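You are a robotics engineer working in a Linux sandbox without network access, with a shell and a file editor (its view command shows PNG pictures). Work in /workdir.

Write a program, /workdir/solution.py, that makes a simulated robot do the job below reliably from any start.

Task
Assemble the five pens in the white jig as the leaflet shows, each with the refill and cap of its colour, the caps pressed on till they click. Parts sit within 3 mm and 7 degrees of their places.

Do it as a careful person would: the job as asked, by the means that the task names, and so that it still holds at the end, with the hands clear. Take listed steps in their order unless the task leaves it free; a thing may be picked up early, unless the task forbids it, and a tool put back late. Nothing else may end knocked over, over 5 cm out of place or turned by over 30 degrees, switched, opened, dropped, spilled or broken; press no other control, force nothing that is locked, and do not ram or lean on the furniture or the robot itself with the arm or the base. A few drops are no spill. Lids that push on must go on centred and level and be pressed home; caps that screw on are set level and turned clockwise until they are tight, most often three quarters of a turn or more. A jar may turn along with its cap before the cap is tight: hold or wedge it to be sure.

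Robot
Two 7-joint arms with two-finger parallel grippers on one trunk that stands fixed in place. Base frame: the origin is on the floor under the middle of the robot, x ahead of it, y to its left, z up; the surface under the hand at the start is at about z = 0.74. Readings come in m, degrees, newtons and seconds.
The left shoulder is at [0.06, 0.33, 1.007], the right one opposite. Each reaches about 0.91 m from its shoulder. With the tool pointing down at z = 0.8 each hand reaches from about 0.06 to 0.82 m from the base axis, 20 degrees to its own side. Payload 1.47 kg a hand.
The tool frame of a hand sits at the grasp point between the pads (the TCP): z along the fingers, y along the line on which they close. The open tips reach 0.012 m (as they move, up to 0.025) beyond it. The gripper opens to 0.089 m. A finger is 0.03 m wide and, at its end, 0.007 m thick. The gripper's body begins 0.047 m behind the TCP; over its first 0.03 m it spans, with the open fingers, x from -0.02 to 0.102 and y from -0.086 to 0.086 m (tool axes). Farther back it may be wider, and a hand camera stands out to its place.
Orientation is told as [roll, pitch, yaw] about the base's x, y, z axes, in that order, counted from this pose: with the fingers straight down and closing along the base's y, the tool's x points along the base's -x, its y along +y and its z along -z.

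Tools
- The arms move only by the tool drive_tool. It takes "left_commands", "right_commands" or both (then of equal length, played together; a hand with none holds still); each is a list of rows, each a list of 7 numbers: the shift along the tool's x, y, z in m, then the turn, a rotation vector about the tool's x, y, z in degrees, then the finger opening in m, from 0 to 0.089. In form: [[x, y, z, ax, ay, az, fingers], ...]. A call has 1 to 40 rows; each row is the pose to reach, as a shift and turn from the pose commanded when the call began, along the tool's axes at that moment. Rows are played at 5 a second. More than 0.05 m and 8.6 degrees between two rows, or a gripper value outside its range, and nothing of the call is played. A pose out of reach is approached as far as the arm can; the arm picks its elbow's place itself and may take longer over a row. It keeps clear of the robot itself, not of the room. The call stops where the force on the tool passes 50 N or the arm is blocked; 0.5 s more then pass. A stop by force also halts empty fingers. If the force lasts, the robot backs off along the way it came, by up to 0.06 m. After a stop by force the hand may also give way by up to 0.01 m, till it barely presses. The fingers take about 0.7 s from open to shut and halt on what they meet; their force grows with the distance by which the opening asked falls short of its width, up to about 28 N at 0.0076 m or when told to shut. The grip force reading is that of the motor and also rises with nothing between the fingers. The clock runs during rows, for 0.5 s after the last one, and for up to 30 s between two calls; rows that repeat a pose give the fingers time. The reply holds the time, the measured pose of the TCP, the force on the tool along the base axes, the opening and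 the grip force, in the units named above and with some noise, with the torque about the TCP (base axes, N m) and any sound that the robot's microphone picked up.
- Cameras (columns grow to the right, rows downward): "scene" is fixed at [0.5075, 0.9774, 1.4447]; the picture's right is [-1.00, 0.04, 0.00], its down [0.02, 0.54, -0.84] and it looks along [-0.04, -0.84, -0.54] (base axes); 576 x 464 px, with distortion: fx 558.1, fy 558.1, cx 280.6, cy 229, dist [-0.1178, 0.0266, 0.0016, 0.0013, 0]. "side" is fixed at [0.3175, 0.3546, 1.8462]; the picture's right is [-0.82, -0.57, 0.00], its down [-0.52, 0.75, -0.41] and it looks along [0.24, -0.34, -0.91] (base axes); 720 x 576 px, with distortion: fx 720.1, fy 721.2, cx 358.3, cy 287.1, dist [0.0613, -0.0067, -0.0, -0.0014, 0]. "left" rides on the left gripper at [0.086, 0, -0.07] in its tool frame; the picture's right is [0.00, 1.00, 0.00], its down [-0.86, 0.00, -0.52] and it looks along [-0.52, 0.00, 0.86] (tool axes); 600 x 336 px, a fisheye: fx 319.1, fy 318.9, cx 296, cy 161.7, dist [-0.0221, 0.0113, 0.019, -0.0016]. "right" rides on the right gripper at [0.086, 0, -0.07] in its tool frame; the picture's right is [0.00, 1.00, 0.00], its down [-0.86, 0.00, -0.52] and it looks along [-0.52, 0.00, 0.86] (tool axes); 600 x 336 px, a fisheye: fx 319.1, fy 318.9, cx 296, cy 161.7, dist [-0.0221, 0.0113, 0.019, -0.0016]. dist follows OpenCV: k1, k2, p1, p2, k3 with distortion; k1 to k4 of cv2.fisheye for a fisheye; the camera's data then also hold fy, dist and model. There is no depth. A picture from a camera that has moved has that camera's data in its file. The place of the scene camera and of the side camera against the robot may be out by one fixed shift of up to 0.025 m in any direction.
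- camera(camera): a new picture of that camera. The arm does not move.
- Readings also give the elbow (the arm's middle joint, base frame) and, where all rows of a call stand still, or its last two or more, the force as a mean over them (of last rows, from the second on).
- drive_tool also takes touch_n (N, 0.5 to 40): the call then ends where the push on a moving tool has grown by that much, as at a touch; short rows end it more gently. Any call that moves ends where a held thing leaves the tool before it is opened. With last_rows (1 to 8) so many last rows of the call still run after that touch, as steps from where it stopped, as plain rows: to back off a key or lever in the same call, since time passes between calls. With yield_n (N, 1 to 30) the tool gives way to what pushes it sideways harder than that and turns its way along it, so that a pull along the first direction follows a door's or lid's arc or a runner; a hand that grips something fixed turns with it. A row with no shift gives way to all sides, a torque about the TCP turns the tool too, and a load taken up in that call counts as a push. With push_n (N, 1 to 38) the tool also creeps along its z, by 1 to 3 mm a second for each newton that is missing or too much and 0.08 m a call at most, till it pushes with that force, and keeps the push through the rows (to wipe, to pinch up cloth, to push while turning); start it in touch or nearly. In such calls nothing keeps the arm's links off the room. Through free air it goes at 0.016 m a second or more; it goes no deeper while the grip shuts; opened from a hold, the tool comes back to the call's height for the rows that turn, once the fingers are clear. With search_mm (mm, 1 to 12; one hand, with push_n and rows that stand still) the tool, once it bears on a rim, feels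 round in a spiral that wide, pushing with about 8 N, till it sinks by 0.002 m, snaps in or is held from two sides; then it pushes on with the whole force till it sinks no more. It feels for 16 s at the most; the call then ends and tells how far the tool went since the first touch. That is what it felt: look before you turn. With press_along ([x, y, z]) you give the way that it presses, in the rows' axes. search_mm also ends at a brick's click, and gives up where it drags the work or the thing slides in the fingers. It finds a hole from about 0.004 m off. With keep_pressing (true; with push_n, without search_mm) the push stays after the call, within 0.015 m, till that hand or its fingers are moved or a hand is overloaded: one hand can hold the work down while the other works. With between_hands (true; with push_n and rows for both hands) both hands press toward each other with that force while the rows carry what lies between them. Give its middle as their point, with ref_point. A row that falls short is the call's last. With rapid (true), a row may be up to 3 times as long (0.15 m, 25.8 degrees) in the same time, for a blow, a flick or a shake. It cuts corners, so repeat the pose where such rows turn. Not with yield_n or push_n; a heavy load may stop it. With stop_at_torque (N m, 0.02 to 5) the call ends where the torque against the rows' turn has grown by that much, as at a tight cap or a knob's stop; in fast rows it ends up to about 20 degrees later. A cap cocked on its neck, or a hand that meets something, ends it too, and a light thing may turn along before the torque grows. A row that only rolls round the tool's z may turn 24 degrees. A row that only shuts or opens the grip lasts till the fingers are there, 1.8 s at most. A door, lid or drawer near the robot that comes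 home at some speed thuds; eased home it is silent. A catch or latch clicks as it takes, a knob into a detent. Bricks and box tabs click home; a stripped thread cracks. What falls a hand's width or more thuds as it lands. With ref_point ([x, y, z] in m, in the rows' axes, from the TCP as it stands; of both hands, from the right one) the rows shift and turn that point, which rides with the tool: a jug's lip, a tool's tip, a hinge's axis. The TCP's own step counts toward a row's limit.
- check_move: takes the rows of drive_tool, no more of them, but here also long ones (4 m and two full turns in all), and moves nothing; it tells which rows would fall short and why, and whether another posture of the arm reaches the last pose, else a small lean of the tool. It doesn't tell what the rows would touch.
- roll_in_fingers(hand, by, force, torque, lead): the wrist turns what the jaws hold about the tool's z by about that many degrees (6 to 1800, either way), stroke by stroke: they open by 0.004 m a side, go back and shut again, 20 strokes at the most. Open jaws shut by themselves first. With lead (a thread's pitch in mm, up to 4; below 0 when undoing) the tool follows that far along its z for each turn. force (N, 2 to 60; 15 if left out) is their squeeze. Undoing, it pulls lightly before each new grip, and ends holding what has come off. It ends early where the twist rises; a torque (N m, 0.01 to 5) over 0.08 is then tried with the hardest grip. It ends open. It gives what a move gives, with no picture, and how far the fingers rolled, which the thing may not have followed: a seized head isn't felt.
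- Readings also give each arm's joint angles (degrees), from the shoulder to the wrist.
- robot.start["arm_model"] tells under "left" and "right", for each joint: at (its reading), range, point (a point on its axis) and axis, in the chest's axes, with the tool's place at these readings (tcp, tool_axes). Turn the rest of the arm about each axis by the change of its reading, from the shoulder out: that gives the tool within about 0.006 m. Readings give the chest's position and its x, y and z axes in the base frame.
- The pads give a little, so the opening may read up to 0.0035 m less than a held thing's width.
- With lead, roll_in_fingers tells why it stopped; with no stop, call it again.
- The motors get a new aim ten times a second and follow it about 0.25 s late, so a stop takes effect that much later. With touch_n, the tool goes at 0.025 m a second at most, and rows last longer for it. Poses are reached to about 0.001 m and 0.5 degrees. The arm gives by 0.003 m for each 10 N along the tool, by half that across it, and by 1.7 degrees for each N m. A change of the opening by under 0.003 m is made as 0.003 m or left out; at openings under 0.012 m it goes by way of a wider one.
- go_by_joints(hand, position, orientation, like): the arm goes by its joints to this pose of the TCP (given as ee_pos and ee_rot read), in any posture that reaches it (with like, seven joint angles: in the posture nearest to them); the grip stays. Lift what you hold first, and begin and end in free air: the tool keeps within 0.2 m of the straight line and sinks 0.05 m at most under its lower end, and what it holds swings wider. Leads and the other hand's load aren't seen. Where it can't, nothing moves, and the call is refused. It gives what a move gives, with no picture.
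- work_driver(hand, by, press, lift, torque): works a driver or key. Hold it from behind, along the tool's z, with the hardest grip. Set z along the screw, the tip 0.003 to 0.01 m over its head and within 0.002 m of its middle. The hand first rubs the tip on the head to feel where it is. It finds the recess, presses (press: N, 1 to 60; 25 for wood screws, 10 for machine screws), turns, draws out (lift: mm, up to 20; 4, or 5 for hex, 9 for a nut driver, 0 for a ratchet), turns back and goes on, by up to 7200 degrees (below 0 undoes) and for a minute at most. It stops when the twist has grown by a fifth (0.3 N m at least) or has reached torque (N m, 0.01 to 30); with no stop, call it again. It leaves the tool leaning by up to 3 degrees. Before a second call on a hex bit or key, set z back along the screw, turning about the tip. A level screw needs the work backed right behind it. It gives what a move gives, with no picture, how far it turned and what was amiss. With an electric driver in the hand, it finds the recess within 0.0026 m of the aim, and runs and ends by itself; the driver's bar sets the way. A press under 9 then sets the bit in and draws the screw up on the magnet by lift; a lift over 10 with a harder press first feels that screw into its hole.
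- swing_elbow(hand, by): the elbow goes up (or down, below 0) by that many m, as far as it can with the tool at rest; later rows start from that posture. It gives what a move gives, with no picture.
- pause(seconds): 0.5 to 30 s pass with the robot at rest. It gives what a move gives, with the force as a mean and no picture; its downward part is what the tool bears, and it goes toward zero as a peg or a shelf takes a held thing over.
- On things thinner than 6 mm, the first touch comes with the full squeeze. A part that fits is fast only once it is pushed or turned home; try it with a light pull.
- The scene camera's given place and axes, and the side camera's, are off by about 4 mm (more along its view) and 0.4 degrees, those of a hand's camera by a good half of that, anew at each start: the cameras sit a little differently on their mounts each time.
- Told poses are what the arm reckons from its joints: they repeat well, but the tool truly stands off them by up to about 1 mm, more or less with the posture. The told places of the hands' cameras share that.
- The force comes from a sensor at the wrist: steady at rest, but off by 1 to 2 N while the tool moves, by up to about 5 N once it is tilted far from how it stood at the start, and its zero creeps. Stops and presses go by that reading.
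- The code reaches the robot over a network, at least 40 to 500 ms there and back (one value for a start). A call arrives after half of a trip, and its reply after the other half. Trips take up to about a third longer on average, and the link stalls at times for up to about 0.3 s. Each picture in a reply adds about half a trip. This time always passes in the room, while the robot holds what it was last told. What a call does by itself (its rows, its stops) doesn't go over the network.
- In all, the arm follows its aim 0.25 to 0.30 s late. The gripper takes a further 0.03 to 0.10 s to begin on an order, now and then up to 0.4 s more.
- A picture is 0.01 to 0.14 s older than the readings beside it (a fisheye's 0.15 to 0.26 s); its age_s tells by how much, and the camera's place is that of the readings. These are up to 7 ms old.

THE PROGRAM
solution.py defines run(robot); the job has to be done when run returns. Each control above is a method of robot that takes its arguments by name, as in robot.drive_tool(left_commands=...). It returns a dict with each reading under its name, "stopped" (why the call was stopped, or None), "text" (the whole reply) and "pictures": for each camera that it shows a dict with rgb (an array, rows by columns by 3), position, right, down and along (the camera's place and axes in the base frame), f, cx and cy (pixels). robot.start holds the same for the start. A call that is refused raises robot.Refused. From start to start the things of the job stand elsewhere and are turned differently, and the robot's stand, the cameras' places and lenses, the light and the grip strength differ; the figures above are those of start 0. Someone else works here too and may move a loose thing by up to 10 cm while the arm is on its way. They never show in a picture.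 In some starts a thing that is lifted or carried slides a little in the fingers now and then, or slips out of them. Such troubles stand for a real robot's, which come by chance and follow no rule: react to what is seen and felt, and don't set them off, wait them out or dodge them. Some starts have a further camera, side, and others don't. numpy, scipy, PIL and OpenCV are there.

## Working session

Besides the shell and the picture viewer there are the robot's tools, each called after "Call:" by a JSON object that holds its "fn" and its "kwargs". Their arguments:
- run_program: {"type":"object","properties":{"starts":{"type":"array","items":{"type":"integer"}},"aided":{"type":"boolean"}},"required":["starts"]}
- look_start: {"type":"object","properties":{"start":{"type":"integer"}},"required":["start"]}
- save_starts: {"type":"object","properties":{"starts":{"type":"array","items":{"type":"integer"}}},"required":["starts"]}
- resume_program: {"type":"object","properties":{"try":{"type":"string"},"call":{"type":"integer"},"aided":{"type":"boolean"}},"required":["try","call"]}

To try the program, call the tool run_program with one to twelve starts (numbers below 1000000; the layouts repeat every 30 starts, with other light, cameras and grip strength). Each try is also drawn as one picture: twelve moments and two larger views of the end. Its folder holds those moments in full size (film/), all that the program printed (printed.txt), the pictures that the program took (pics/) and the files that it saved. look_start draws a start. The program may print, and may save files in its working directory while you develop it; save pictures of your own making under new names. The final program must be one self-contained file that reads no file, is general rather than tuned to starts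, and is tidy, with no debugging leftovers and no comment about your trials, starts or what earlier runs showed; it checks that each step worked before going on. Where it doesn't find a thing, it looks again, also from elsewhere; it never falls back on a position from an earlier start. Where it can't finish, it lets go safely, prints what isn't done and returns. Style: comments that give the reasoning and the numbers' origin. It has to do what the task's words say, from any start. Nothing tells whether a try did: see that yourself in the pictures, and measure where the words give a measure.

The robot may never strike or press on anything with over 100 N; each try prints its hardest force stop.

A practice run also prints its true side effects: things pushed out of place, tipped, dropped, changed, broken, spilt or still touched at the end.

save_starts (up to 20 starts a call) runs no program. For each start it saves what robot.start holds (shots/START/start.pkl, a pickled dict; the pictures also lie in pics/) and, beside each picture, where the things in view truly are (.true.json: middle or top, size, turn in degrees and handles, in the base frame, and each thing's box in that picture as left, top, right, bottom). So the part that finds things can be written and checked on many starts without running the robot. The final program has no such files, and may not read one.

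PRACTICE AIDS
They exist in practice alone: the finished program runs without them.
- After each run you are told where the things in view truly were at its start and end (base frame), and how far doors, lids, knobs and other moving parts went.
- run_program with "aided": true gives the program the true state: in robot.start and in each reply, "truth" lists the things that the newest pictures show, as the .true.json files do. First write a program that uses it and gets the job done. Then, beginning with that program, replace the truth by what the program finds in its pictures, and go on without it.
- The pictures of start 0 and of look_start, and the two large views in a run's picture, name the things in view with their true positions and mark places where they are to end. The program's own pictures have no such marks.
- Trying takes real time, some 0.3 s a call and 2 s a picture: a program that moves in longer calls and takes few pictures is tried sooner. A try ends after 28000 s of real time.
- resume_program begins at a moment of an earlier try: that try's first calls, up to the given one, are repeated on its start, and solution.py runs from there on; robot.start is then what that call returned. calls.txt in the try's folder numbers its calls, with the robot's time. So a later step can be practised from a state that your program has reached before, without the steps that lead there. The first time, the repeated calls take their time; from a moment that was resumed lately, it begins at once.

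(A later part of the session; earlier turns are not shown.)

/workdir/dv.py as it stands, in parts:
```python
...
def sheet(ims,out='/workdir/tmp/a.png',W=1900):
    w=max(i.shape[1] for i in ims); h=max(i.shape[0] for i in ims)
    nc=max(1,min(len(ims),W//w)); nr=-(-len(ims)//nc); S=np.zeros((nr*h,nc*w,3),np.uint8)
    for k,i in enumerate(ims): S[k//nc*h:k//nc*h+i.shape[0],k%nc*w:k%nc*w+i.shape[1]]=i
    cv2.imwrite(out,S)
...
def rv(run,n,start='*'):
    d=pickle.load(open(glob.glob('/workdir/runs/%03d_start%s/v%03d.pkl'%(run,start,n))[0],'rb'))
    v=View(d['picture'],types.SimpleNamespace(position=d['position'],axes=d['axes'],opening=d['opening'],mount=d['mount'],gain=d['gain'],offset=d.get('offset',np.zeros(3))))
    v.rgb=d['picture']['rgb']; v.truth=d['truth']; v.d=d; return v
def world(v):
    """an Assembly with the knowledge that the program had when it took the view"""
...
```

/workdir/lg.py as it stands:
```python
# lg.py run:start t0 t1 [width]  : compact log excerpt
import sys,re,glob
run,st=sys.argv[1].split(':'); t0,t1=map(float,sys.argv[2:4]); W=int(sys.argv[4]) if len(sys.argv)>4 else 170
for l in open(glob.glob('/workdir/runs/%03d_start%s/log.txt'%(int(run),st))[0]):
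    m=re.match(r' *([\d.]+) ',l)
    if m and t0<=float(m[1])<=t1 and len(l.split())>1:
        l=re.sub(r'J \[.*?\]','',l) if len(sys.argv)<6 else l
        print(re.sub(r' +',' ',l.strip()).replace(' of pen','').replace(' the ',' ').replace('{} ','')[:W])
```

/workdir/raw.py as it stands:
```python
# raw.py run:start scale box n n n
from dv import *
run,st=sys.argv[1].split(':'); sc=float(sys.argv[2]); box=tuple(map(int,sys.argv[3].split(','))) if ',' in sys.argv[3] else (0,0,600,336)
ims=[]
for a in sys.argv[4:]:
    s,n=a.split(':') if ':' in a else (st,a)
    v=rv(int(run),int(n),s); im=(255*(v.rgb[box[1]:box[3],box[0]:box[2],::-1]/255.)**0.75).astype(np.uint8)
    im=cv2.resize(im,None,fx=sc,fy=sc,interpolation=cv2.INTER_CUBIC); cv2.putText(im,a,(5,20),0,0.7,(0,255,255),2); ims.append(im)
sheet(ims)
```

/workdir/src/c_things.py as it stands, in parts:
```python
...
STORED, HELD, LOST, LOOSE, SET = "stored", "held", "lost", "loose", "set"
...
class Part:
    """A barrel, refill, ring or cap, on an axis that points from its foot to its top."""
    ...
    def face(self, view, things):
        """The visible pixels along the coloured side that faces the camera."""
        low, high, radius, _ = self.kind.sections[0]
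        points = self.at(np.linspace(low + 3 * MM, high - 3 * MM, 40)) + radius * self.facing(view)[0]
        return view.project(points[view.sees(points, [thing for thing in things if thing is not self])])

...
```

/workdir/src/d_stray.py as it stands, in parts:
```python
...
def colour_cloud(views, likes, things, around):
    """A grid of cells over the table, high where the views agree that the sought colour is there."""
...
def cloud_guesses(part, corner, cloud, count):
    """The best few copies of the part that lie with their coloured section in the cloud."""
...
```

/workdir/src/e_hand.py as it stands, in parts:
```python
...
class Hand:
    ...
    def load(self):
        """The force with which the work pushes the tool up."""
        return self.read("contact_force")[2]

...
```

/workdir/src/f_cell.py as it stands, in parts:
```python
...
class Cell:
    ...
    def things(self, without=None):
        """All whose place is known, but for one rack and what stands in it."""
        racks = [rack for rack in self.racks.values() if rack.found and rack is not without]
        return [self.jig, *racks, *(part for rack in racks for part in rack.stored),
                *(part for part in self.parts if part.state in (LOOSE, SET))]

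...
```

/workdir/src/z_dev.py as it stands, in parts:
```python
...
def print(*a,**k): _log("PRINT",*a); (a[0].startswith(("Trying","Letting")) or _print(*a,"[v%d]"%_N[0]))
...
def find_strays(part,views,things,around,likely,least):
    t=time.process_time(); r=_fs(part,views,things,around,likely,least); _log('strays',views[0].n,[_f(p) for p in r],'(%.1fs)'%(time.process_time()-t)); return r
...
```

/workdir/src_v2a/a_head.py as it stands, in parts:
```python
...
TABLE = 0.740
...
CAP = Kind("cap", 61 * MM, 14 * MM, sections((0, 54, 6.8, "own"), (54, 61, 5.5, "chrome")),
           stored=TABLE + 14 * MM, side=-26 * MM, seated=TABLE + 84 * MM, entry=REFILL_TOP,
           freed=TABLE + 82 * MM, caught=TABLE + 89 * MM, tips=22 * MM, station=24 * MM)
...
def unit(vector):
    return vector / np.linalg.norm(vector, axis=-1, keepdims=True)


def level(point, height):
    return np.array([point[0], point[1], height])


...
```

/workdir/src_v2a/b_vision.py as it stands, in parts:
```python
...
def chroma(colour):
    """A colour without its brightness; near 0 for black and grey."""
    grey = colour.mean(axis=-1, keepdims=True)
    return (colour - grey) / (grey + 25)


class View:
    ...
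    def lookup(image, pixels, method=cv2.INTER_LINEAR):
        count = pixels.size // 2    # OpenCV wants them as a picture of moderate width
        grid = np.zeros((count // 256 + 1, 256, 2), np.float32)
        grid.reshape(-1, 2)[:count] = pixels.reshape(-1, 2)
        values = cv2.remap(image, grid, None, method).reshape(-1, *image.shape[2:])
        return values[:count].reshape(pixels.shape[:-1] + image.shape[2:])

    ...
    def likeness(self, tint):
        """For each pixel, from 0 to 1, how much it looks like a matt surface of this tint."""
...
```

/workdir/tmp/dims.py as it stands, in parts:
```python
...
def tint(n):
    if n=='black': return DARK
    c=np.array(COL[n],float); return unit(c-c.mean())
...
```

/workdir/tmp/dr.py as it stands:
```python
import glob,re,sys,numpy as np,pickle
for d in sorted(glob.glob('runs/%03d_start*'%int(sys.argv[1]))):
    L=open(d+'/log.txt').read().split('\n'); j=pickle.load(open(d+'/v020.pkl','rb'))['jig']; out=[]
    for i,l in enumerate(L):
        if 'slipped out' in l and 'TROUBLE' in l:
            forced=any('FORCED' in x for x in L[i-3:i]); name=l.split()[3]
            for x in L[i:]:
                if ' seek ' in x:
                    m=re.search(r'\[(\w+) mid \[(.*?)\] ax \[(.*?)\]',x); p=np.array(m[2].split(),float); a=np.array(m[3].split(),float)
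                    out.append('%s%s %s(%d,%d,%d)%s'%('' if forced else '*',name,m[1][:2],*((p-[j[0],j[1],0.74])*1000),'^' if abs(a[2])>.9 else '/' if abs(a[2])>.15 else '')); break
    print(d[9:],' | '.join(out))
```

Call:
{"fn": "run_program", "kwargs": {"starts": [7,9,11,13,2,24], "aided": true}}

```text
start 7: the program ran to its end; ended at 1497 s after 745 calls; force stops 0; side effects: none; picture: runs/022_start7/film.png
truly, at the start (base frame, m): pen barrel middle [0.602, 0.085, 0.789], turned -81.0 degrees; pen refill middle [0.531, 0.02, 0.795], turned -81.0 degrees; centre ring middle [0.548, -0.273, 0.768], turned -103.0 degrees; pen barrel middle [0.483, 0.066, 0.789], turned -81.0 degrees; pen refill middle [0.65, 0.039, 0.795], turned -81.0 degrees; centre ring middle [0.587, -0.282, 0.768], turned -103.0 degrees; pen barrel middle [0.641, 0.092, 0.789], turned -81.0 degrees; pen refill middle [0.571, 0.027, 0.795], turned -81.0 degrees; centre ring middle [0.626, -0.291, 0.768], turned -103.0 degrees; pen barrel middle [0.523, 0.073, 0.789], turned -81.0 degrees; pen refill middle [0.492, 0.014, 0.795], turned -81.0 degrees; centre ring middle [0.665, -0.3, 0.768], turned -103.0 degrees; pen barrel middle [0.562, 0.079, 0.789], turned -81.0 degrees; pen refill middle [0.611, 0.033, 0.795], turned -81.0 degrees; centre ring middle [0.704, -0.309, 0.768], turned -103.0 degrees; pen cap middle [0.616, -0.342, 0.784], turned -103.0 degrees
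truly, at the end (base frame, m): pen barrel middle [0.638, -0.04, 0.789], turned -100.0 degrees; pen refill middle [0.637, -0.041, 0.813], turned -76.0 degrees; centre ring middle [0.637, -0.041, 0.82], turned -97.0 degrees; pen barrel middle [0.638, -0.08, 0.789], turned -149.0 degrees; pen refill middle [0.637, -0.08, 0.813], turned -149.0 degrees; centre ring middle [0.637, -0.079, 0.82], turned -157.0 degrees; pen barrel middle [0.638, -0.12, 0.789], turned -113.0 degrees; pen refill middle [0.638, -0.119, 0.813], turned -99.0 degrees; centre ring middle [0.638, -0.119, 0.82], turned -113.0 degrees; pen barrel middle [0.638, -0.16, 0.789], turned -133.0 degrees; pen refill middle [0.637, -0.159, 0.813], turned 8.0 degrees; centre ring middle [0.638, -0.159, 0.82], turned -135.0 degrees; pen barrel middle [0.638, -0.2, 0.789], turned -43.0 degrees; pen refill middle [0.638, -0.2, 0.813], turned -98.0 degrees; centre ring middle [0.639, -0.2, 0.82], turned 170.0 degrees; pen cap middle [0.638, -0.041, 0.855], turned -89.0 degrees
All five pens are assembled. [v202]

start 9: the program ran to its end; ended at 1896 s after 810 calls; force stops 0; side effects: none; picture: runs/022_start9/film.png
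truly, at the start (base frame, m): pen barrel middle [0.574, 0.276, 0.789], turned -90.0 degrees; pen refill middle [0.495, 0.223, 0.795], turned -90.0 degrees; centre ring middle [0.506, -0.209, 0.768], turned -93.0 degrees; pen barrel middle [0.454, 0.276, 0.789], turned -90.0 degrees; pen refill middle [0.615, 0.223, 0.795], turned -90.0 degrees; centre ring middle [0.546, -0.211, 0.768], turned -93.0 degrees; pen barrel middle [0.614, 0.276, 0.789], turned -90.0 degrees; pen refill middle [0.535, 0.223, 0.795], turned -90.0 degrees; centre ring middle [0.586, -0.213, 0.768], turned -93.0 degrees; pen barrel middle [0.494, 0.276, 0.789], turned -90.0 degrees; pen refill middle [0.455, 0.222, 0.795], turned -90.0 degrees; centre ring middle [0.626, -0.215, 0.768], turned -93.0 degrees; pen barrel middle [0.534, 0.276, 0.789], turned -90.0 degrees; pen refill middle [0.576, 0.223, 0.795], turned -90.0 degrees; centre ring middle [0.666, -0.217, 0.768], turned -93.0 degrees; pen cap middle [0.584, -0.265, 0.784], turned -93.0 degrees
truly, at the end (base frame, m): pen barrel middle [0.538, 0.11, 0.789], turned -84.0 degrees; pen refill middle [0.538, 0.11, 0.813], turned -75.0 degrees; centre ring middle [0.539, 0.11, 0.82], turned 17.0 degrees; pen barrel middle [0.538, 0.07, 0.789], turned -113.0 degrees; pen refill middle [0.538, 0.07, 0.813], turned -107.0 degrees; centre ring middle [0.538, 0.07, 0.82], turned -107.0 degrees; pen barrel middle [0.538, 0.03, 0.789], turned 139.0 degrees; pen refill middle [0.538, 0.03, 0.813], turned -101.0 degrees; centre ring middle [0.538, 0.03, 0.82], turned -104.0 degrees; pen barrel middle [0.538, -0.01, 0.789], turned -129.0 degrees; pen refill middle [0.538, -0.01, 0.813], turned -101.0 degrees; centre ring middle [0.538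, -0.009, 0.82], turned -105.0 degrees; pen barrel middle [0.538, -0.049, 0.789], turned -124.0 degrees; pen refill middle [0.537, -0.049, 0.813], turned -125.0 degrees; centre ring middle [0.537, -0.049, 0.82], turned -78.0 degrees; pen cap middle [0.54, 0.11, 0.855], turned -90.0 degrees
All five pens are assembled. [v232]

start 11: the program ran to its end; ended at 2011 s after 898 calls; force stops 0; side effects: none; picture: runs/022_start11/film.png
truly, at the start (base frame, m): pen barrel middle [0.617, 0.345, 0.789], turned -94.0 degrees; pen refill middle [0.534, 0.297, 0.795], turned -94.0 degrees; centre ring middle [0.419, -0.099, 0.768], turned -100.0 degrees; pen barrel middle [0.497, 0.353, 0.789], turned -94.0 degrees; pen refill middle [0.654, 0.289, 0.795], turned -94.0 degrees; centre ring middle [0.458, -0.107, 0.768], turned -100.0 degrees; pen barrel middle [0.657, 0.342, 0.789], turned -94.0 degrees; pen refill middle [0.574, 0.295, 0.795], turned -94.0 degrees; centre ring middle [0.498, -0.114, 0.768], turned -100.0 degrees; pen barrel middle [0.537, 0.35, 0.789], turned -94.0 degrees; pen refill middle [0.494, 0.3, 0.795], turned -94.0 degrees; centre ring middle [0.537, -0.121, 0.768], turned -100.0 degrees; pen barrel middle [0.577, 0.348, 0.789], turned -94.0 degrees; pen refill middle [0.615, 0.292, 0.795], turned -94.0 degrees; centre ring middle [0.576, -0.128, 0.768], turned -100.0 degrees; pen cap middle [0.49, -0.165, 0.784], turned -100.0 degrees
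truly, at the end (base frame, m): pen barrel middle [0.538, 0.16, 0.789], turned -103.0 degrees; pen refill middle [0.538, 0.16, 0.813], turned -113.0 degrees; centre ring middle [0.539, 0.16, 0.82], turned -15.0 degrees; pen barrel middle [0.538, 0.12, 0.789], turned 38.0 degrees; pen refill middle [0.538, 0.12, 0.813], turned -143.0 degrees; centre ring middle [0.538, 0.12, 0.82], turned -80.0 degrees; pen barrel middle [0.538, 0.08, 0.789], turned -115.0 degrees; pen refill middle [0.538, 0.08, 0.813], turned -93.0 degrees; centre ring middle [0.537, 0.08, 0.82], turned -170.0 degrees; pen barrel middle [0.538, 0.04, 0.789], turned -138.0 degrees; pen refill middle [0.537, 0.041, 0.813], turned -119.0 degrees; centre ring middle [0.537, 0.041, 0.82], turned -125.0 degrees; pen barrel middle [0.538, 0.0, 0.789], turned -126.0 degrees; pen refill middle [0.538, 0.0, 0.813], turned -132.0 degrees; centre ring middle [0.538, 0.0, 0.82], turned -79.0 degrees; pen cap middle [0.54, 0.16, 0.855], turned -90.0 degrees
Searched everywhere for the cap of pen 3. [v216]
Not done: the cap of pen 3 is not in its place. [v250]

start 13: the program ran to its end; ended at 1889 s after 884 calls; force stops 0; side effects: none; picture: runs/022_start13/film.png
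truly, at the start (base frame, m): pen barrel middle [0.758, 0.251, 0.789], turned -91.0 degrees; pen refill middle [0.677, 0.2, 0.795], turned -91.0 degrees; centre ring middle [0.567, -0.182, 0.768], turned -71.0 degrees; pen barrel middle [0.638, 0.254, 0.789], turned -91.0 degrees; pen refill middle [0.797, 0.197, 0.795], turned -91.0 degrees; centre ring middle [0.605, -0.169, 0.768], turned -71.0 degrees; pen barrel middle [0.798, 0.25, 0.789], turned -91.0 degrees; pen refill middle [0.717, 0.199, 0.795], turned -91.0 degrees; centre ring middle [0.643, -0.156, 0.768], turned -71.0 degrees; pen barrel middle [0.678, 0.253, 0.789], turned -91.0 degrees; pen refill middle [0.637, 0.201, 0.795], turned -91.0 degrees; centre ring middle [0.681, -0.142, 0.768], turned -71.0 degrees; pen barrel middle [0.718, 0.252, 0.789], turned -91.0 degrees; pen refill middle [0.758, 0.198, 0.795], turned -91.0 degrees; centre ring middle [0.719, -0.129, 0.768], turned -71.0 degrees; pen cap middle [0.661, -0.204, 0.784], turned -71.0 degrees
truly, at the end (base frame, m): pen barrel middle [0.638, 0.11, 0.789], turned -108.0 degrees; pen refill middle [0.638, 0.109, 0.813], turned -108.0 degrees; centre ring middle [0.638, 0.11, 0.82], turned -92.0 degrees; pen barrel middle [0.638, 0.07, 0.789], turned -103.0 degrees; pen refill middle [0.638, 0.07, 0.813], turned -123.0 degrees; centre ring middle [0.638, 0.07, 0.82], turned -20.0 degrees; pen barrel middle [0.638, 0.03, 0.789], turned 173.0 degrees; pen refill middle [0.638, 0.029, 0.813], turned -171.0 degrees; centre ring middle [0.638, 0.029, 0.82], turned 157.0 degrees; pen barrel middle [0.638, -0.01, 0.789], turned 44.0 degrees; pen refill middle [0.638, -0.01, 0.813], turned 46.0 degrees; centre ring middle [0.638,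 -0.01, 0.82], turned -110.0 degrees; pen barrel middle [0.638, -0.05, 0.789], turned -86.0 degrees; pen refill middle [0.637, -0.05, 0.813], turned -116.0 degrees; centre ring middle [0.638, -0.05, 0.82], turned -57.0 degrees; pen cap middle [0.64, 0.11, 0.855], turned -88.0 degrees
All five pens are assembled. [v236]

start 2: the program ran to its end; ended at 1868 s after 898 calls; force stops 0; side effects: none; picture: runs/022_start2/film.png
truly, at the start (base frame, m): pen barrel middle [0.674, 0.245, 0.789], turned -106.0 degrees; pen refill middle [0.583, 0.216, 0.795], turned -106.0 degrees; centre ring middle [0.45, -0.045, 0.768], turned -126.0 degrees; pen barrel middle [0.559, 0.278, 0.789], turned -106.0 degrees; pen refill middle [0.699, 0.183, 0.795], turned -106.0 degrees; centre ring middle [0.483, -0.068, 0.768], turned -126.0 degrees; pen barrel middle [0.713, 0.234, 0.789], turned -106.0 degrees; pen refill middle [0.622, 0.205, 0.795], turned -106.0 degrees; centre ring middle [0.515, -0.092, 0.768], turned -126.0 degrees; pen barrel middle [0.597, 0.267, 0.789], turned -106.0 degrees; pen refill middle [0.544, 0.227, 0.795], turned -106.0 degrees; centre ring middle [0.547, -0.115, 0.768], turned -126.0 degrees; pen barrel middle [0.636, 0.256, 0.789], turned -106.0 degrees; pen refill middle [0.661, 0.194, 0.795], turned -106.0 degrees; centre ring middle [0.58, -0.139, 0.768], turned -126.0 degrees; pen cap middle [0.486, -0.135, 0.784], turned -126.0 degrees
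truly, at the end (base frame, m): pen barrel middle [0.587, 0.11, 0.789], turned -99.0 degrees; pen refill middle [0.586, 0.11, 0.813], turned -116.0 degrees; centre ring middle [0.586, 0.11, 0.82], turned -90.0 degrees; pen barrel middle [0.588, 0.07, 0.789], turned -107.0 degrees; pen refill middle [0.588, 0.07, 0.813], turned -118.0 degrees; centre ring middle [0.588, 0.07, 0.82], turned -70.0 degrees; pen barrel middle [0.588, 0.03, 0.789], turned -98.0 degrees; pen refill middle [0.588, 0.03, 0.813], turned -111.0 degrees; centre ring middle [0.588, 0.03, 0.82], turned -170.0 degrees; pen barrel middle [0.588, -0.01, 0.789], turned -111.0 degrees; pen refill middle [0.588, -0.01, 0.813], turned -41.0 degrees; centre ring middle [0.588, -0.01, 0.82], turned 178.0 degrees; pen barrel middle [0.588, -0.05, 0.789], turned 54.0 degrees; pen refill middle [0.586, -0.05, 0.813], turned -128.0 degrees; centre ring middle [0.586, -0.05, 0.82], turned 179.0 degrees; pen cap middle [0.587, 0.11, 0.855], turned -91.0 degrees
Not done: the cap of pen 2 is not in its place. [v259]

start 24: the program ran to its end; ended at 2313 s after 912 calls; force stops 0; side effects: none; picture: runs/022_start24/film.png
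truly, at the start (base frame, m): pen barrel middle [0.617, 0.267, 0.789], turned -107.0 degrees; pen refill middle [0.526, 0.24, 0.795], turned -107.0 degrees; centre ring middle [0.46, -0.142, 0.768], turned -78.0 degrees; pen barrel middle [0.503, 0.303, 0.789], turned -107.0 degrees; pen refill middle [0.64, 0.205, 0.795], turned -107.0 degrees; centre ring middle [0.499, -0.134, 0.768], turned -78.0 degrees; pen barrel middle [0.656, 0.256, 0.789], turned -107.0 degrees; pen refill middle [0.564, 0.228, 0.795], turned -107.0 degrees; centre ring middle [0.538, -0.126, 0.768], turned -78.0 degrees; pen barrel middle [0.541, 0.291, 0.789], turned -107.0 degrees; pen refill middle [0.487, 0.252, 0.795], turned -107.0 degrees; centre ring middle [0.578, -0.118, 0.768], turned -78.0 degrees; pen barrel middle [0.579, 0.279, 0.789], turned -107.0 degrees; pen refill middle [0.603, 0.216, 0.795], turned -107.0 degrees; centre ring middle [0.617, -0.109, 0.768], turned -78.0 degrees; pen cap middle [0.551, -0.176, 0.784], turned -78.0 degrees
truly, at the end (base frame, m): pen barrel middle [0.538, 0.11, 0.789], turned -114.0 degrees; pen refill middle [0.537, 0.11, 0.813], turned -119.0 degrees; centre ring middle [0.537, 0.11, 0.82], turned 6.0 degrees; pen barrel middle [0.538, 0.07, 0.789], turned -115.0 degrees; pen refill middle [0.539, 0.07, 0.813], turned -117.0 degrees; centre ring middle [0.538, 0.07, 0.82], turned -97.0 degrees; pen barrel middle [0.538, 0.03, 0.789], turned -3.0 degrees; pen refill middle [0.538, 0.031, 0.813], turned -9.0 degrees; centre ring middle [0.538, 0.03, 0.82], turned 7.0 degrees; pen barrel middle [0.538, -0.01, 0.789], turned -123.0 degrees; pen refill middle [0.538, -0.01, 0.813], turned -131.0 degrees; centre ring middle [0.538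, -0.01, 0.82], turned -110.0 degrees; pen barrel middle [0.538, -0.05, 0.789], turned -166.0 degrees; pen refill middle [0.538, -0.05, 0.813], turned -17.0 degrees; centre ring middle [0.538, -0.05, 0.82], turned -54.0 degrees; pen cap middle [0.538, 0.11, 0.855], turned -87.0 degrees
All five pens are assembled. [v248]
```

```bash
cd /workdir && python3 tmp/dr.py 22; for s in 7 9 11 13 2 24; do echo "== $s"; grep -E "TROUBLE|raking|^ *[0-9.]+ rake|put_down" runs/022_start$s/log.txt | grep -v "slipped out" | sed -e 's/ of pen//; s/ the / /g; s/  */ /g' | cut -c1-110; done
```

```text
start11 *barrel st(-41,273,49)^ | barrel lo(64,76,7) | refill lo(-80,-86,2) | *refill lo(-84,-67,2) | ring lo(-74,57,4)^ | cap lo(1,0,223)^
start13 *barrel lo(-82,-79,7) | *barrel lo(-111,13,7) | barrel lo(-96,-143,7) | *barrel lo(-96,-131,7) | *barrel lo(-88,-122,7) | refill lo(-117,-20,2) | ring lo(-81,78,8) | cap lo(-109,-139,7)
start2 barrel lo(-145,100,7) | refill lo(-100,102,2) | ring lo(-68,-101,18)^ | cap lo(-51,-43,7)
start24 barrel lo(-206,-96,7) | refill lo(-29,-134,5) | ring lo(-109,71,2)^ | cap lo(-104,-56,7)
start7 barrel lo(-78,44,7) | refill lo(-77,40,2) | *refill lo(-194,-5,2) | ring lo(-15,-78,58) | *cap lo(-128,-33,7) | cap lo(-9,-328,7)
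start9 barrel lo(-12,216,44) | refill lo(-115,-65,4) | ring lo(-99,78,4)^ | cap lo(30,-282,21)
== 7
 779.4 raking ring 5 -> (right, Pose([ 0.621 -0.1841 0.8318] p0 y-90), Pose([ 0.549 -0.1844 0.8318] p0 y-90)) 
 797.4 rake ring 5 -> None (0.0s)
== 9
 574.0 put_down -> None (0.0s)
1233.1 raking cap 1 -> (right, Pose([ 0.5813 -0.242 0.7927] p0 y-14), Pose([ 0.5661 -0.2204 0.7928] p0 y-14)) 
1273.4 rake cap 1 -> None (0.0s)
1335.1 raking cap 1 -> (right, Pose([ 0.5717 -0.2352 0.7935] p0 y-14), Pose([ 0.5614 -0.2093 0.7936] p0 y-14))
1384.1 rake cap 1 -> None (0.0s)
1446.5 raking cap 1 -> (right, Pose([ 0.5652 -0.2143 0.7927] p0 y-19), Pose([ 0.5568 -0.1877 0.7928] p0 y-19))
1495.4 rake cap 1 -> None (0.0s)
== 11
 218.3 raking barrel 2 -> (left, Pose([0.6034 0.1564 0.7788] p0 y-336), Pose([0.5826 0.2041 0.7788] p0 y-336))
 246.6 rake barrel 2 -> None (0.0s)
 295.9 raking barrel 2 -> (left, Pose([0.5992 0.1731 0.7788] p0 y-336), Pose([0.5848 0.206 0.7788] p0 y-336)) 
 313.8 rake barrel 2 -> None (0.0s)
 362.7 raking barrel 2 -> (left, Pose([0.5909 0.1826 0.7788] p0 y-336), Pose([0.589 0.2076 0.7788] p0 y-336)) 
 380.9 rake barrel 2 -> None (0.0s)
 429.6 raking barrel 2 -> (left, Pose([0.5912 0.1915 0.7788] p0 y-336), Pose([0.5848 0.2061 0.7788] p0 y-336))
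 447.5 rake barrel 2 -> None (0.0s)
 528.6 put_down -> None (0.0s)
 853.9 put_down -> None (0.0s)
1070.6 put_down -> None (0.0s)
== 13
 196.4 put_down -> None (0.0s)
 369.6 put_down -> None (0.0s)
 708.4 put_down -> None (0.0s)
 967.0 put_down -> None (0.0s)
1329.1 put_down -> None (0.0s)
1425.0 TROUBLE drive_tool was refused: rows must be a list of 1 to 40 entries
== 2
 936.5 raking cap 2 -> (right, Pose([ 0.5259 -0.0256 0.7789] p0 y-17), Pose([ 0.5114 -0.032 0.7789] p0 y-17)) 
 959.0 rake cap 2 -> None (0.0s)
 998.2 raking cap 2 -> (right, Pose([ 0.5219 -0.0243 0.7789] p0 y-15), Pose([ 0.5195 -0.0277 0.7789] p0 y-15))
1015.1 rake cap 2 -> None (0.0s)
1054.0 raking cap 2 -> (right, Pose([ 0.5222 -0.0244 0.7789] p0 y-15), Pose([ 0.5198 -0.0278 0.7789] p0 y-15))
1071.0 rake cap 2 -> None (0.0s)
1109.7 raking cap 2 -> (right, Pose([ 0.5223 -0.0244 0.7789] p0 y-15), Pose([ 0.5199 -0.0279 0.7789] p0 y-15))
1126.4 rake cap 2 -> None (0.0s)
1165.6 raking cap 2 -> (right, Pose([ 0.5223 -0.0245 0.7789] p0 y-15), Pose([ 0.5199 -0.028 0.7789] p0 y-15)) 
1182.7 rake cap 2 -> None (0.0s)
1221.2 raking cap 2 -> (right, Pose([ 0.5224 -0.0246 0.7789] p0 y-15), Pose([ 0.52 -0.0281 0.7789] p0 y-15)) (
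1238.1 rake cap 2 -> None (0.0s)
1277.2 raking cap 2 -> (right, Pose([ 0.5224 -0.0246 0.7789] p0 y-15), Pose([ 0.52 -0.028 0.7789] p0 y-15)) (1
1293.9 rake cap 2 -> None (0.0s)
1332.6 raking cap 2 -> (right, Pose([ 0.5225 -0.025 0.7789] p0 y-14), Pose([ 0.5201 -0.0285 0.7789] p0 y-14)) 
1348.6 rake cap 2 -> None (0.0s)
1387.0 raking cap 2 -> (right, Pose([ 0.5224 -0.0251 0.7789] p0 y-14), Pose([ 0.5201 -0.0285 0.7789] p0 y-14))
1403.3 rake cap 2 -> None (0.0s)
1441.8 raking cap 2 -> (right, Pose([ 0.5228 -0.0255 0.7789] p0 y-14), Pose([ 0.5205 -0.029 0.7789] p0 y-14)) 
1458.2 rake cap 2 -> None (0.0s)
1496.6 raking cap 2 -> (right, Pose([ 0.5227 -0.0257 0.7789] p0 y-14), Pose([ 0.5204 -0.0292 0.7789] p0 y-14))
1513.2 rake cap 2 -> None (0.0s)
1551.6 raking cap 2 -> (right, Pose([ 0.5226 -0.0257 0.7789] p0 y-14), Pose([ 0.5204 -0.0292 0.7789] p0 y-14))
1567.9 rake cap 2 -> None (0.0s)
1606.4 raking cap 2 -> (right, Pose([ 0.523 -0.0261 0.7789] p0 y-13), Pose([ 0.5207 -0.0296 0.7789] p0 y-13)) 
1622.2 rake cap 2 -> None (0.0s)
1660.5 raking cap 2 -> (right, Pose([ 0.5231 -0.026 0.7789] p0 y-13), Pose([ 0.5208 -0.0295 0.7789] p0 y-13)) 
1677.0 rake cap 2 -> None (0.0s)
1715.5 raking cap 2 -> (right, Pose([ 0.5236 -0.0264 0.7789] p0 y-13), Pose([ 0.5214 -0.0299 0.7789] p0 y-13))
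1731.8 rake cap 2 -> None (0.0s)
== 24
 633.4 raking refill 5 -> (left, Pose([ 0.4822 -0.0954 0.7719] p0 y-78), Pose([ 0.3648 -0.1202 0.7719] p0 y-78
 662.9 rake refill 5 -> None (0.0s)
 718.9 raking refill 5 -> (left, Pose([ 0.4862 -0.0944 0.7721] p0 y-77), Pose([ 0.3691 -0.1205 0.7721] p0 y-77
 749.7 rake refill 5 -> None (0.0s)
 804.1 raking refill 5 -> (left, Pose([ 0.4827 -0.0955 0.7721] p0 y-77), Pose([ 0.3656 -0.1218 0.7721] p0 y-77
 833.8 rake refill 5 -> None (0.0s)
 889.4 raking refill 5 -> (left, Pose([ 0.4867 -0.0928 0.7728] p0 y-74), Pose([ 0.4559 -0.1016 0.7728] p0 y-74
 921.6 rake refill 5 -> None (0.0s)
 979.8 raking refill 5 -> (left, Pose([ 0.4797 -0.0974 0.7703] p0 y-77), Pose([ 0.3625 -0.1235 0.7703] p0 y-77
1008.9 rake refill 5 -> None (0.0s)
1064.1 raking refill 5 -> None (1.2s)
1064.1 TROUBLE no hand can get at refill 5
1124.0 raking refill 5 -> (left, Pose([ 0.4609 -0.1045 0.7703] p0 y-77), Pose([ 0.3442 -0.1322 0.7703] p0 y-77
1150.5 rake refill 5 -> None (0.0s)
1242.9 put_down -> None (0.0s)
```

```bash
cd /workdir && for s in 7 9 11 13 2 24; do echo "== $s: $(grep -E "sight_clip" runs/022_start$s/log.txt | sed -E 's/.*pen ([0-9]).*CLIP ([-0-9.]+) off \[ *([-0-9.]+) +([-0-9.]+) *\](.*yaw ([-0-9.]+))?.*/\1:\2(\3,\4)\6/' | tr '\n' ' ')"; done
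```

```text
== 7: 1:-0.3(-1.2,-1.1)-89.0 2:49.6(0.8,0.1) 2:0.0(-1.1,-0.) 3:11.9(0.5,-0.3) 3:0.9(-0.4,0.) 4:32.5(0.1,-0.) 4:1.6(-0.6,0.2) 5:-0.3(-0.,-0.) 
== 9: 1:-29.2(3.9,0.2)-119.0 1:-1.9(1.2,0.1)-90.0 2:-0.7(-0.1,-0.2) 3:1.0(-2.7,0.5) 3:-0.6(-0.2,-0.4) 4:-0.1(-3.4,-0.5) 4:-3.4(-0.4,0.3) 5:-0.1(-1.7,1.2) 
== 11: 1:-0.8(0.4,-0.1)-90.0 2:19.7(0.5,0.) 2:1.0(-0.3,-0.3) 4:20.7(0.7,-0.7) 4:-0.2(0.8,-0.4) 4:0.4(-1.4,0.9) 5:4.2(0.2,0.) 5:-0.5(-0.1,-0.4) 
== 13: 1:0.6(0.7,0.)-88.0 2:0.9(0.5,-0.) 3:52.1(0.5,0.7) 3:-1.1(0.5,-0.) 4:0.4(0.6,-0.) 5:0.1(-0.6,-0.) 
== 2: 1:-3.2(-0.8,0.8)-91.0 3:-12.9(-2.2,-0.) 3:1.3(0.6,0.3) 4:-2.2(-1.9,-1.) 4:-4.4(0.4,0.2) 4:0.5(0.6,0.) 5:0.5(-2.8,-0.3) 
== 24: 1:2.0(-1.,-1.1)-87.0 2:5.7(0.4,-0.5) 2:-1.2(-0.1,-0.6) 3:-112.4(-0.3,-0.6) 3:-23.3(-1.6,1.) 3:-7.5(-1.1,-0.3) 3:1.0(0.6,0.1) 4:6.3(-3.,-0.8) 4:-1.3(-0.5,-0.2) 5:3.9(-0.3,0.1) 5:0.3(-0.5,0.3) 
```

```bash
cd /workdir && cat > tmp/fin.py <<'E'
# final truth per pen from the last views that list it: barrel tilt, ring offset, extrapolated cap offset
import glob,pickle,sys,numpy as np
for d in sorted(glob.glob('/workdir/runs/%03d_start*'%int(sys.argv[1]))):
    V=sorted(glob.glob(d+'/v*.pkl')); last={}
    for f in V[-25:]:
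        x=pickle.load(open(f,'rb')); j=x['jig']; jx=round((j[0]-0.038)/0.05)*0.05+0.038; jy=round(j[1],2)
        for t in x['truth'] or []:
            if 'centre' not in t: continue
            c=np.array(t['centre']); k=2-round((c[1]-jy)/0.04)
            if abs(c[0]-jx)<0.01 and 0<=k<5: last[k,t['name'].split()[-1]]=((c-[jx,jy+(2-k)*0.04,0.74])*1000,t['tilt'])
    s=''
    for k in range(5):
        b=last.get((k,'barrel')); r=last.get((k,'ring')); c=last.get((k,'cap'))
        if b and r: e=b[0]+(r[0]-b[0])*(115-49)/(80-49); s+=' | t%.1f r(%.1f,%.1f) c(%.1f,%.1f)'%(b[1],*r[0][:2],*e[:2])
        if c: s+=' C(%.1f,%.1f,%.1f)'%tuple(c[0])
    print(d[18:],s)
E
python3 tmp/fin.py 22; python3 - <<'E'
import pickle
x=pickle.load(open('/workdir/runs/022_start2/v259.pkl','rb')); print([t for t in x['truth'] if 'cap' in t['name'] or 'jig' in t['name']][:2], x['truth'][0])
E
python3 lg.py 22:2 1855 1870 200; python3 lg.py 22:13 1420 1425.1 120 | tail -4 | cut -c1-200
```

```text
start11  | t0.0 r(1.0,0.0) c(2.1,0.0) C(2.0,0.0,115.0) | t0.0 r(0.0,0.0) c(0.0,0.0) | t0.0 r(-1.0,0.0) c(-2.1,0.0) | t2.0 r(-1.0,1.0) c(-2.1,2.1) | t0.0 r(0.0,0.0) c(0.0,0.0)
start13  | t0.0 r(-0.0,0.0) c(-0.0,0.0) C(2.0,0.0,115.0) | t0.0 r(-0.0,0.0) c(-0.0,0.0) | t0.0 r(-0.0,-1.0) c(-0.0,-2.1) | t0.0 r(-0.0,0.0) c(-0.0,0.0) | t1.0 r(-0.0,0.0) c(-0.0,0.0)
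start2  | t2.0 r(-2.0,0.0) c(-3.1,0.0) C(-1.0,0.0,115.0) | t0.0 r(-0.0,0.0) c(-0.0,0.0) | t0.0 r(-0.0,0.0) c(-0.0,0.0) | t0.0 r(-0.0,0.0) c(-0.0,0.0) | t2.0 r(-2.0,0.0) c(-4.3,0.0)
start24  | t1.0 r(-1.0,0.0) c(-2.1,0.0) C(0.0,0.0,115.0) | t0.0 r(0.0,0.0) c(0.0,0.0) | t1.0 r(0.0,0.0) c(0.0,0.0) | t0.0 r(0.0,0.0) c(0.0,0.0) | t1.0 r(0.0,0.0) c(0.0,0.0)
start7  | t1.0 r(-1.0,-1.0) c(-2.1,-2.1) C(-0.0,-1.0,115.0) | t1.0 r(-1.0,1.0) c(-2.1,2.1) | t1.0 r(-0.0,1.0) c(-0.0,2.1) | t1.0 r(-0.0,1.0) c(-0.0,2.1) | t0.0 r(1.0,0.0) c(2.1,0.0)
start9  | t0.0 r(1.0,0.0) c(2.1,0.0) C(2.0,0.0,115.0) | t1.0 r(0.0,0.0) c(0.0,0.0) | t1.0 r(0.0,0.0) c(0.0,0.0) | t1.0 r(0.0,1.0) c(0.0,2.1) | t2.0 r(-1.0,1.0) c(-2.1,1.0)
[{'name': 'pen cap', 'centre': [0.587, 0.11, 0.855], 'size': [0.014, 0.017, 0.061], 'yaw': -91.0, 'tilt': 2, 'foot_top_z': [0.824, 0.886]}] {'name': 'pen barrel', 'centre': [0.587, 0.11, 0.789], 'size': [0.014, 0.014, 0.086], 'yaw': -99.0, 'tilt': 2, 'foot_top_z': [0.746, 0.832]}
1856.2 . go 0 [0.3595, 0.4004, 1.0601] [-0.1, 0.0, -11.7] F [0.0, 1.4, 0.3] op 0.0889
1861.2 . dr 22 [0.5865, -0.0505, 0.9398] [0.1, 0.2, -179.2] F [-0.6, 0.4, -0.1] op 0.0889
1861.2 look 259 right [ 0.5865 -0.0505 0.9398] [0.1, 0.2, -179.2]
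1861.2 locate cap 5 0.69 dfoot [-0.1 -0.3 -0. ] dtop [-0.4 -0.4 -0. ] tilt 3.1
1861.2 sight_clip cap 5 -> [ 0.587 -0.0499 0.79 ] CLIP 0.5 off [-2.8 -0.3] (0.2s)
1861.2 true_up cap 5 -> True (0.2s)
1863.2 . dr 6 [0.5865, -0.0511, 1.0008] [-0.3, 0.0, -179.2] F [-0.5, 0.1, -0.5] op 0.0889
1867.5 . go 0 [0.3598, -0.3999, 1.0597] [0.2, 0.1, -38.3] F [-0.5, -0.1, -0.4] op 0.0889
1867.5 PRINT Not done: cap 2 is not in its place.
1425.0 . dr 38 [0.6251, 0.0271, 0.9809] [0.1, -0.1, 127.2] F [0.0, -0.4, 0.1] op 0.0264
1425.0 TROUBLE drive_tool was refused: rows must be a list of 1 to 40 entries
1425.0 REFUSED drive_tool {'left_commands': [[0.00015470787249758885, -0.0003159049260744333, 0.000269179446939709, 0.09
1425.0 PRINT Trying again: drive_tool was refused: rows must be a list of 1 to 40 entries.
```

```bash
cd /workdir && grep -n "FORCED DROP the cap" -B3 -A3 runs/022_start11/log.txt | cut -c1-170; grep -E "seek the cap|strays|plan the cap" runs/022_start11/log.txt | tail -16 | cut -c1-220
```

```text
920-1476.2 grasp the cap of pen 3 -> None Hold(foot [ 0.7 -0.  46.8] lean -0.5 side 0.0 st 37) (0.5s)
921-1479.0      . dr 10 {} [0.4106, -0.149, 0.9337] [0.0, -0.1, -10.6] F [0.1, 0.3, -0.6] op 0.0144 J [   6  -13   20  136    5   57 -146]  
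922-1482.9    drive dr 16 {} [0.5403, 0.0796, 0.9328] [0.1, 0.6, -0.5] F [0.0, 0.3, -0.4] op 0.0323 J [  23   37   26   75  -15   73 -131]  thud
923:1482.9 FORCED DROP the cap of pen 3 10 16
924-1484.1      . dr 1 {} [0.5402, 0.0796, 0.9328] [0.1, 0.6, -0.5] F [0.0, 0.4, -0.6] op 0.0 J [  23   37   26   75  -15   73 -131]  
925-1484.1 TROUBLE the cap of pen 3 has slipped out of the fingers
926-1484.1 
1504.6 strays 189 [] (5.7s)
1524.8 strays 193 [] (6.2s)
1546.3 strays 197 [] (6.6s)
1576.4 strays 201 [] (1.5s)
1602.2 strays 205 [] (1.2s)
1627.6 strays 209 [] (1.4s)
1652.2 strays 213 [] (1.1s)
1652.2 seek the cap of pen 3 -> False the cap of pen 3[lost mid [0.5399 0.0797 0.9633] ax [-0.01  0.    1.  ]] (27.9s)
1652.2 plan the cap of pen 5 -> (0.6702, right, Hold(foot [ 0.   0.  46.8] lean -0.0 side 0.0 st 37), 0.01, -10.75, -0.1453)  (0.1s)
1722.0 plan the cap of pen 1 -> (2.436, right, Hold(foot [ 2.6  0.  47.7] lean 4.0 side 0.0 st 37), 0.01, -10.72, -0.1453)  (0.2s)
1787.7 plan the cap of pen 2 -> (2.996, right, Hold(foot [ 0.   0.  46.8] lean -0.0 side 0.0 st 37), 0.01, -10.63, -0.1453)  (0.1s)
1831.8 plan the cap of pen 4 -> (2.657, right, Hold(foot [ 0.   0.  46.8] lean -0.0 side 0.0 st 37), 0.01, -10.61, -0.1453)  (0.1s)
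1889.0 plan the cap of pen 2 -> (6.435, right, Hold(foot [ 0.   0.  46.8] lean -0.0 side 0.0 st 37), 0.01, 35, 15.31)  (1.1s)
1929.5 plan the cap of pen 4 -> (6.785, left, Hold(foot [ 0.   0.  46.8] lean -0.0 side 0.0 st 37), 0.01, -135, -155.7)  (1.4s)
1947.6 plan the cap of pen 4 -> (5.144, left, Hold(foot [ 0.   0.  46.8] lean -0.0 side 0.0 st 37), 0.01, -40, -39.84)  (0.9s)
1973.4 plan the cap of pen 5 -> (6.031, right, Hold(foot [ 0.   0.  46.8] lean -0.0 side 0.0 st 37), 0.01, 10, 5.823)  (1.2s)
```

```bash
cd /workdir && ls runs/022_start11/ | grep -v pkl; ls runs/022_start11/film | head -20; python3 raw.py 22:11 1 - 189 190 191 192 193 195 197 199 203
```

```text
calls.txt
film
film.png
log.txt
pics
printed.txt
solution.py
00_0s.png
01_55s.png
02_105s.png
03_176s.png
04_292s.png
05_462s.png
06_709s.png
07_931s.png
08_1155s.png
09_1351s.png
10_1664s.png
11_2011s.png
```

View /workdir/tmp/a.png

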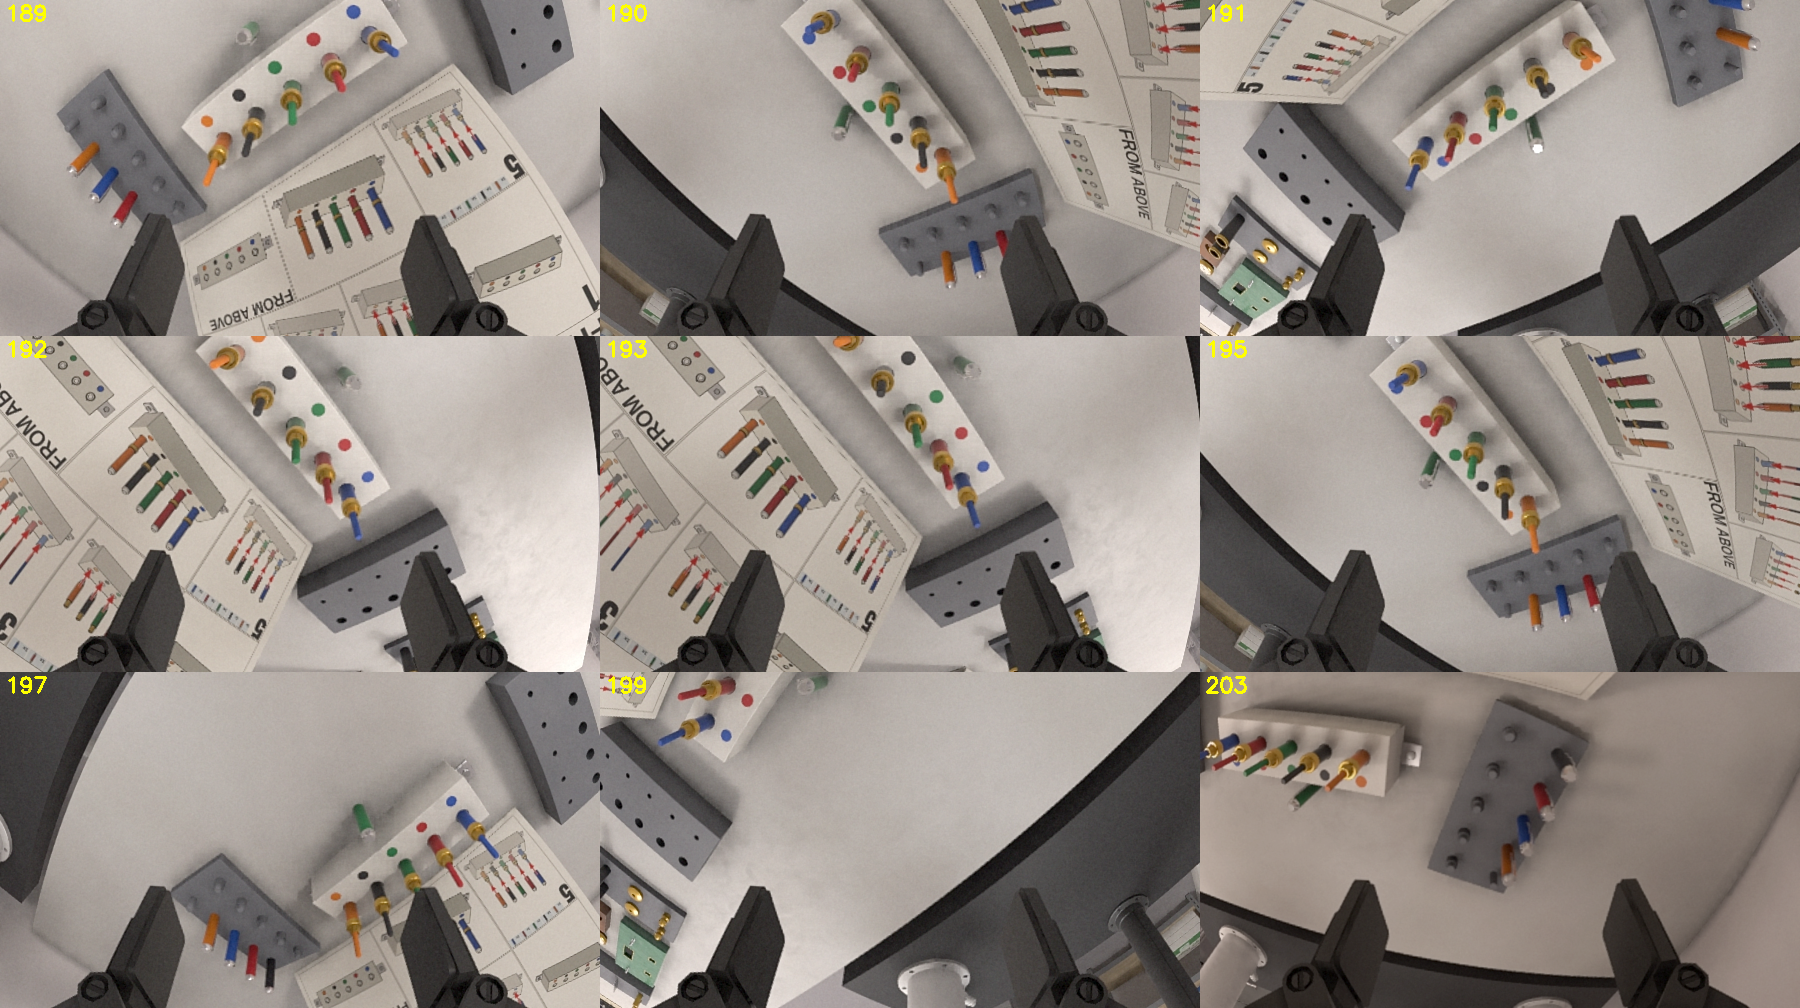

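```bash
cd /workdir && cat > tmp/fs.py <<'E'
# fs.py run:start n kind pen : replay the finder verbosely
import sys; sys.path.insert(0,'/workdir')
import dv
from dv import *
run,st=sys.argv[1].split(':'); n=int(sys.argv[2]); V=[rv(int(run),n+i,st) for i in range(4)]; c=world(V[0])
p=[p for p in c.parts if p.kind.name==sys.argv[3] and p.pen==int(sys.argv[4])-1][0]; p.state=LOST
around=np.mean([v.position for v in V],axis=0); O=level(c.jig.middle,TABLE); things=c.things()
likes=[v.likeness(p.tint) for v in V]
corner,cloud=colour_cloud(V,likes,things,around); print('cells',(cloud>0).sum())
for g in cloud_guesses(p,corner,cloud.copy(),4): print('guess',np.round((g.middle-O)*1000),g.axis.round(2))
L=Part.locate
def l(s,v,m,t,**k):
    r=L(s,v,m,t,**k); f=[vv.lookup(li,s.face(vv,things)) for vv,li in zip(V,likes)]
    l.n+=1
    if l.n%2==0: print('  fit',len(m),np.round((s.middle-O)*1000),s.axis.round(2),'sup %.2f'%r,[(len(x),round(float(x.mean()),2)) for x in f if len(x)])
    return r
l.n=0; Part.locate=l
for s in find_strays(p,V,things,around,[],0): print('found',np.round((s.middle-O)*1000),s.axis.round(2))
sheet([np.dstack([np.uint8(255*li)]*3)//2+v.rgb[...,::-1]//2 for li,v in zip(likes,V)],W=1200)
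E
python3 tmp/fs.py 22:11 189 cap 3
```

```text
cells 80
guess [-24.  -0.  54.] [-0.22  0.39 -0.89]
guess [125. -36.  75.] [ 0.48 -0.    0.88]
  fit 2 [-26.  -0.  81.] [0. 0. 1.] sup 0.17 [(40, 0.7), (40, 0.48), (40, 0.44), (40, 0.64)]
  fit 5 [-22.   1.  50.] [ 0.31 -0.28  0.91] sup 0.32 [(21, 0.57), (20, 0.64), (18, 0.0), (24, 0.73)]
  fit 4 [-30.   7.  57.] [-0.53  0.85  0.  ] sup 0.05 [(40, 0.19), (36, 0.14), (40, 0.15), (40, 0.2)]
  fit 5 [-21.   1.  52.] [-0.3   0.37 -0.88] sup 0.23 [(29, 0.36), (28, 0.45), (28, 0.09), (28, 0.64)]
  fit 4 [128. -33.   7.] [-1.    0.04 -0.  ] sup 0.09 [(40, 0.0), (40, 0.0), (40, 0.11)]
  fit 5 [124. -36.  69.] [-0.5  -0.01 -0.87] sup 0.34 [(40, 0.0), (40, 0.0), (40, 0.11)]
  fit 2 [124. -36.  30.] [0. 0. 1.] sup 0.17 [(40, 0.0), (40, 0.0), (40, 0.0)]
  fit 5 [132. -35.  82.] [0.45 0.03 0.89] sup 0.40 [(40, 0.0), (40, 0.0), (40, 0.17)]
found [-26.  -0.  81.] [0. 0. 1.]
```

```bash
cd /workdir && cat > tmp/t1.py <<'E'
import sys; sys.path.insert(0,'/workdir')
from dv import *
ims=[]
for n,(x,y) in ((189,(247,33)),(190,(243,122)),(191,(335,132)),(192,(348,40))):
    v=rv(22,n,'11'); c=world(v); p=[p for p in c.parts if p.kind is CAP and p.pen==2][0]; li=v.likeness(p.tint)
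    b=np.s_[y-30:y+30,x-30:x+30]
    ims+= [cv2.resize(v.rgb[b][...,::-1],None,fx=6,fy=6,interpolation=cv2.INTER_NEAREST)]
    ims+= [cv2.resize(np.dstack([np.uint8(255*li[b])]*3),None,fx=6,fy=6,interpolation=cv2.INTER_NEAREST)]
    col=(v.raw*v.gain)[b].reshape(-1,3); ch=chroma(col); s=ch@p.tint; k=np.argsort(-s)[:40]; print(n,col[k].mean(0).round(),s[k].mean().round(2),p.tint.round(2),np.degrees(np.arccos(unit(ch[k].mean(0))@p.tint)).round())
sheet(ims[::2]+ims[1::2],W=1500)
E
python3 tmp/t1.py
```

```text
189 [70. 95. 78.] 0.17 [-0.63  0.77 -0.14] 3.0
190 [31. 78. 48.] 0.44 [-0.63  0.77 -0.14] 1.0
191 [42. 85. 57.] 0.36 [-0.63  0.77 -0.14] 0.0
192 [69. 90. 76.] 0.14 [-0.63  0.77 -0.14] nan/workdir/tmp/t1.py:9: RuntimeWarning: invalid value encountered in arccos
  col=(v.raw*v.gain)[b].reshape(-1,3); ch=chroma(col); s=ch@p.tint; k=np.argsort(-s)[:40]; print(n,col[k].mean(0).round(),s[k].mean().round(2),p.tint.round(2),np.degrees(np.arccos(unit(ch[k].mean(0))@p.tint)).round())
```

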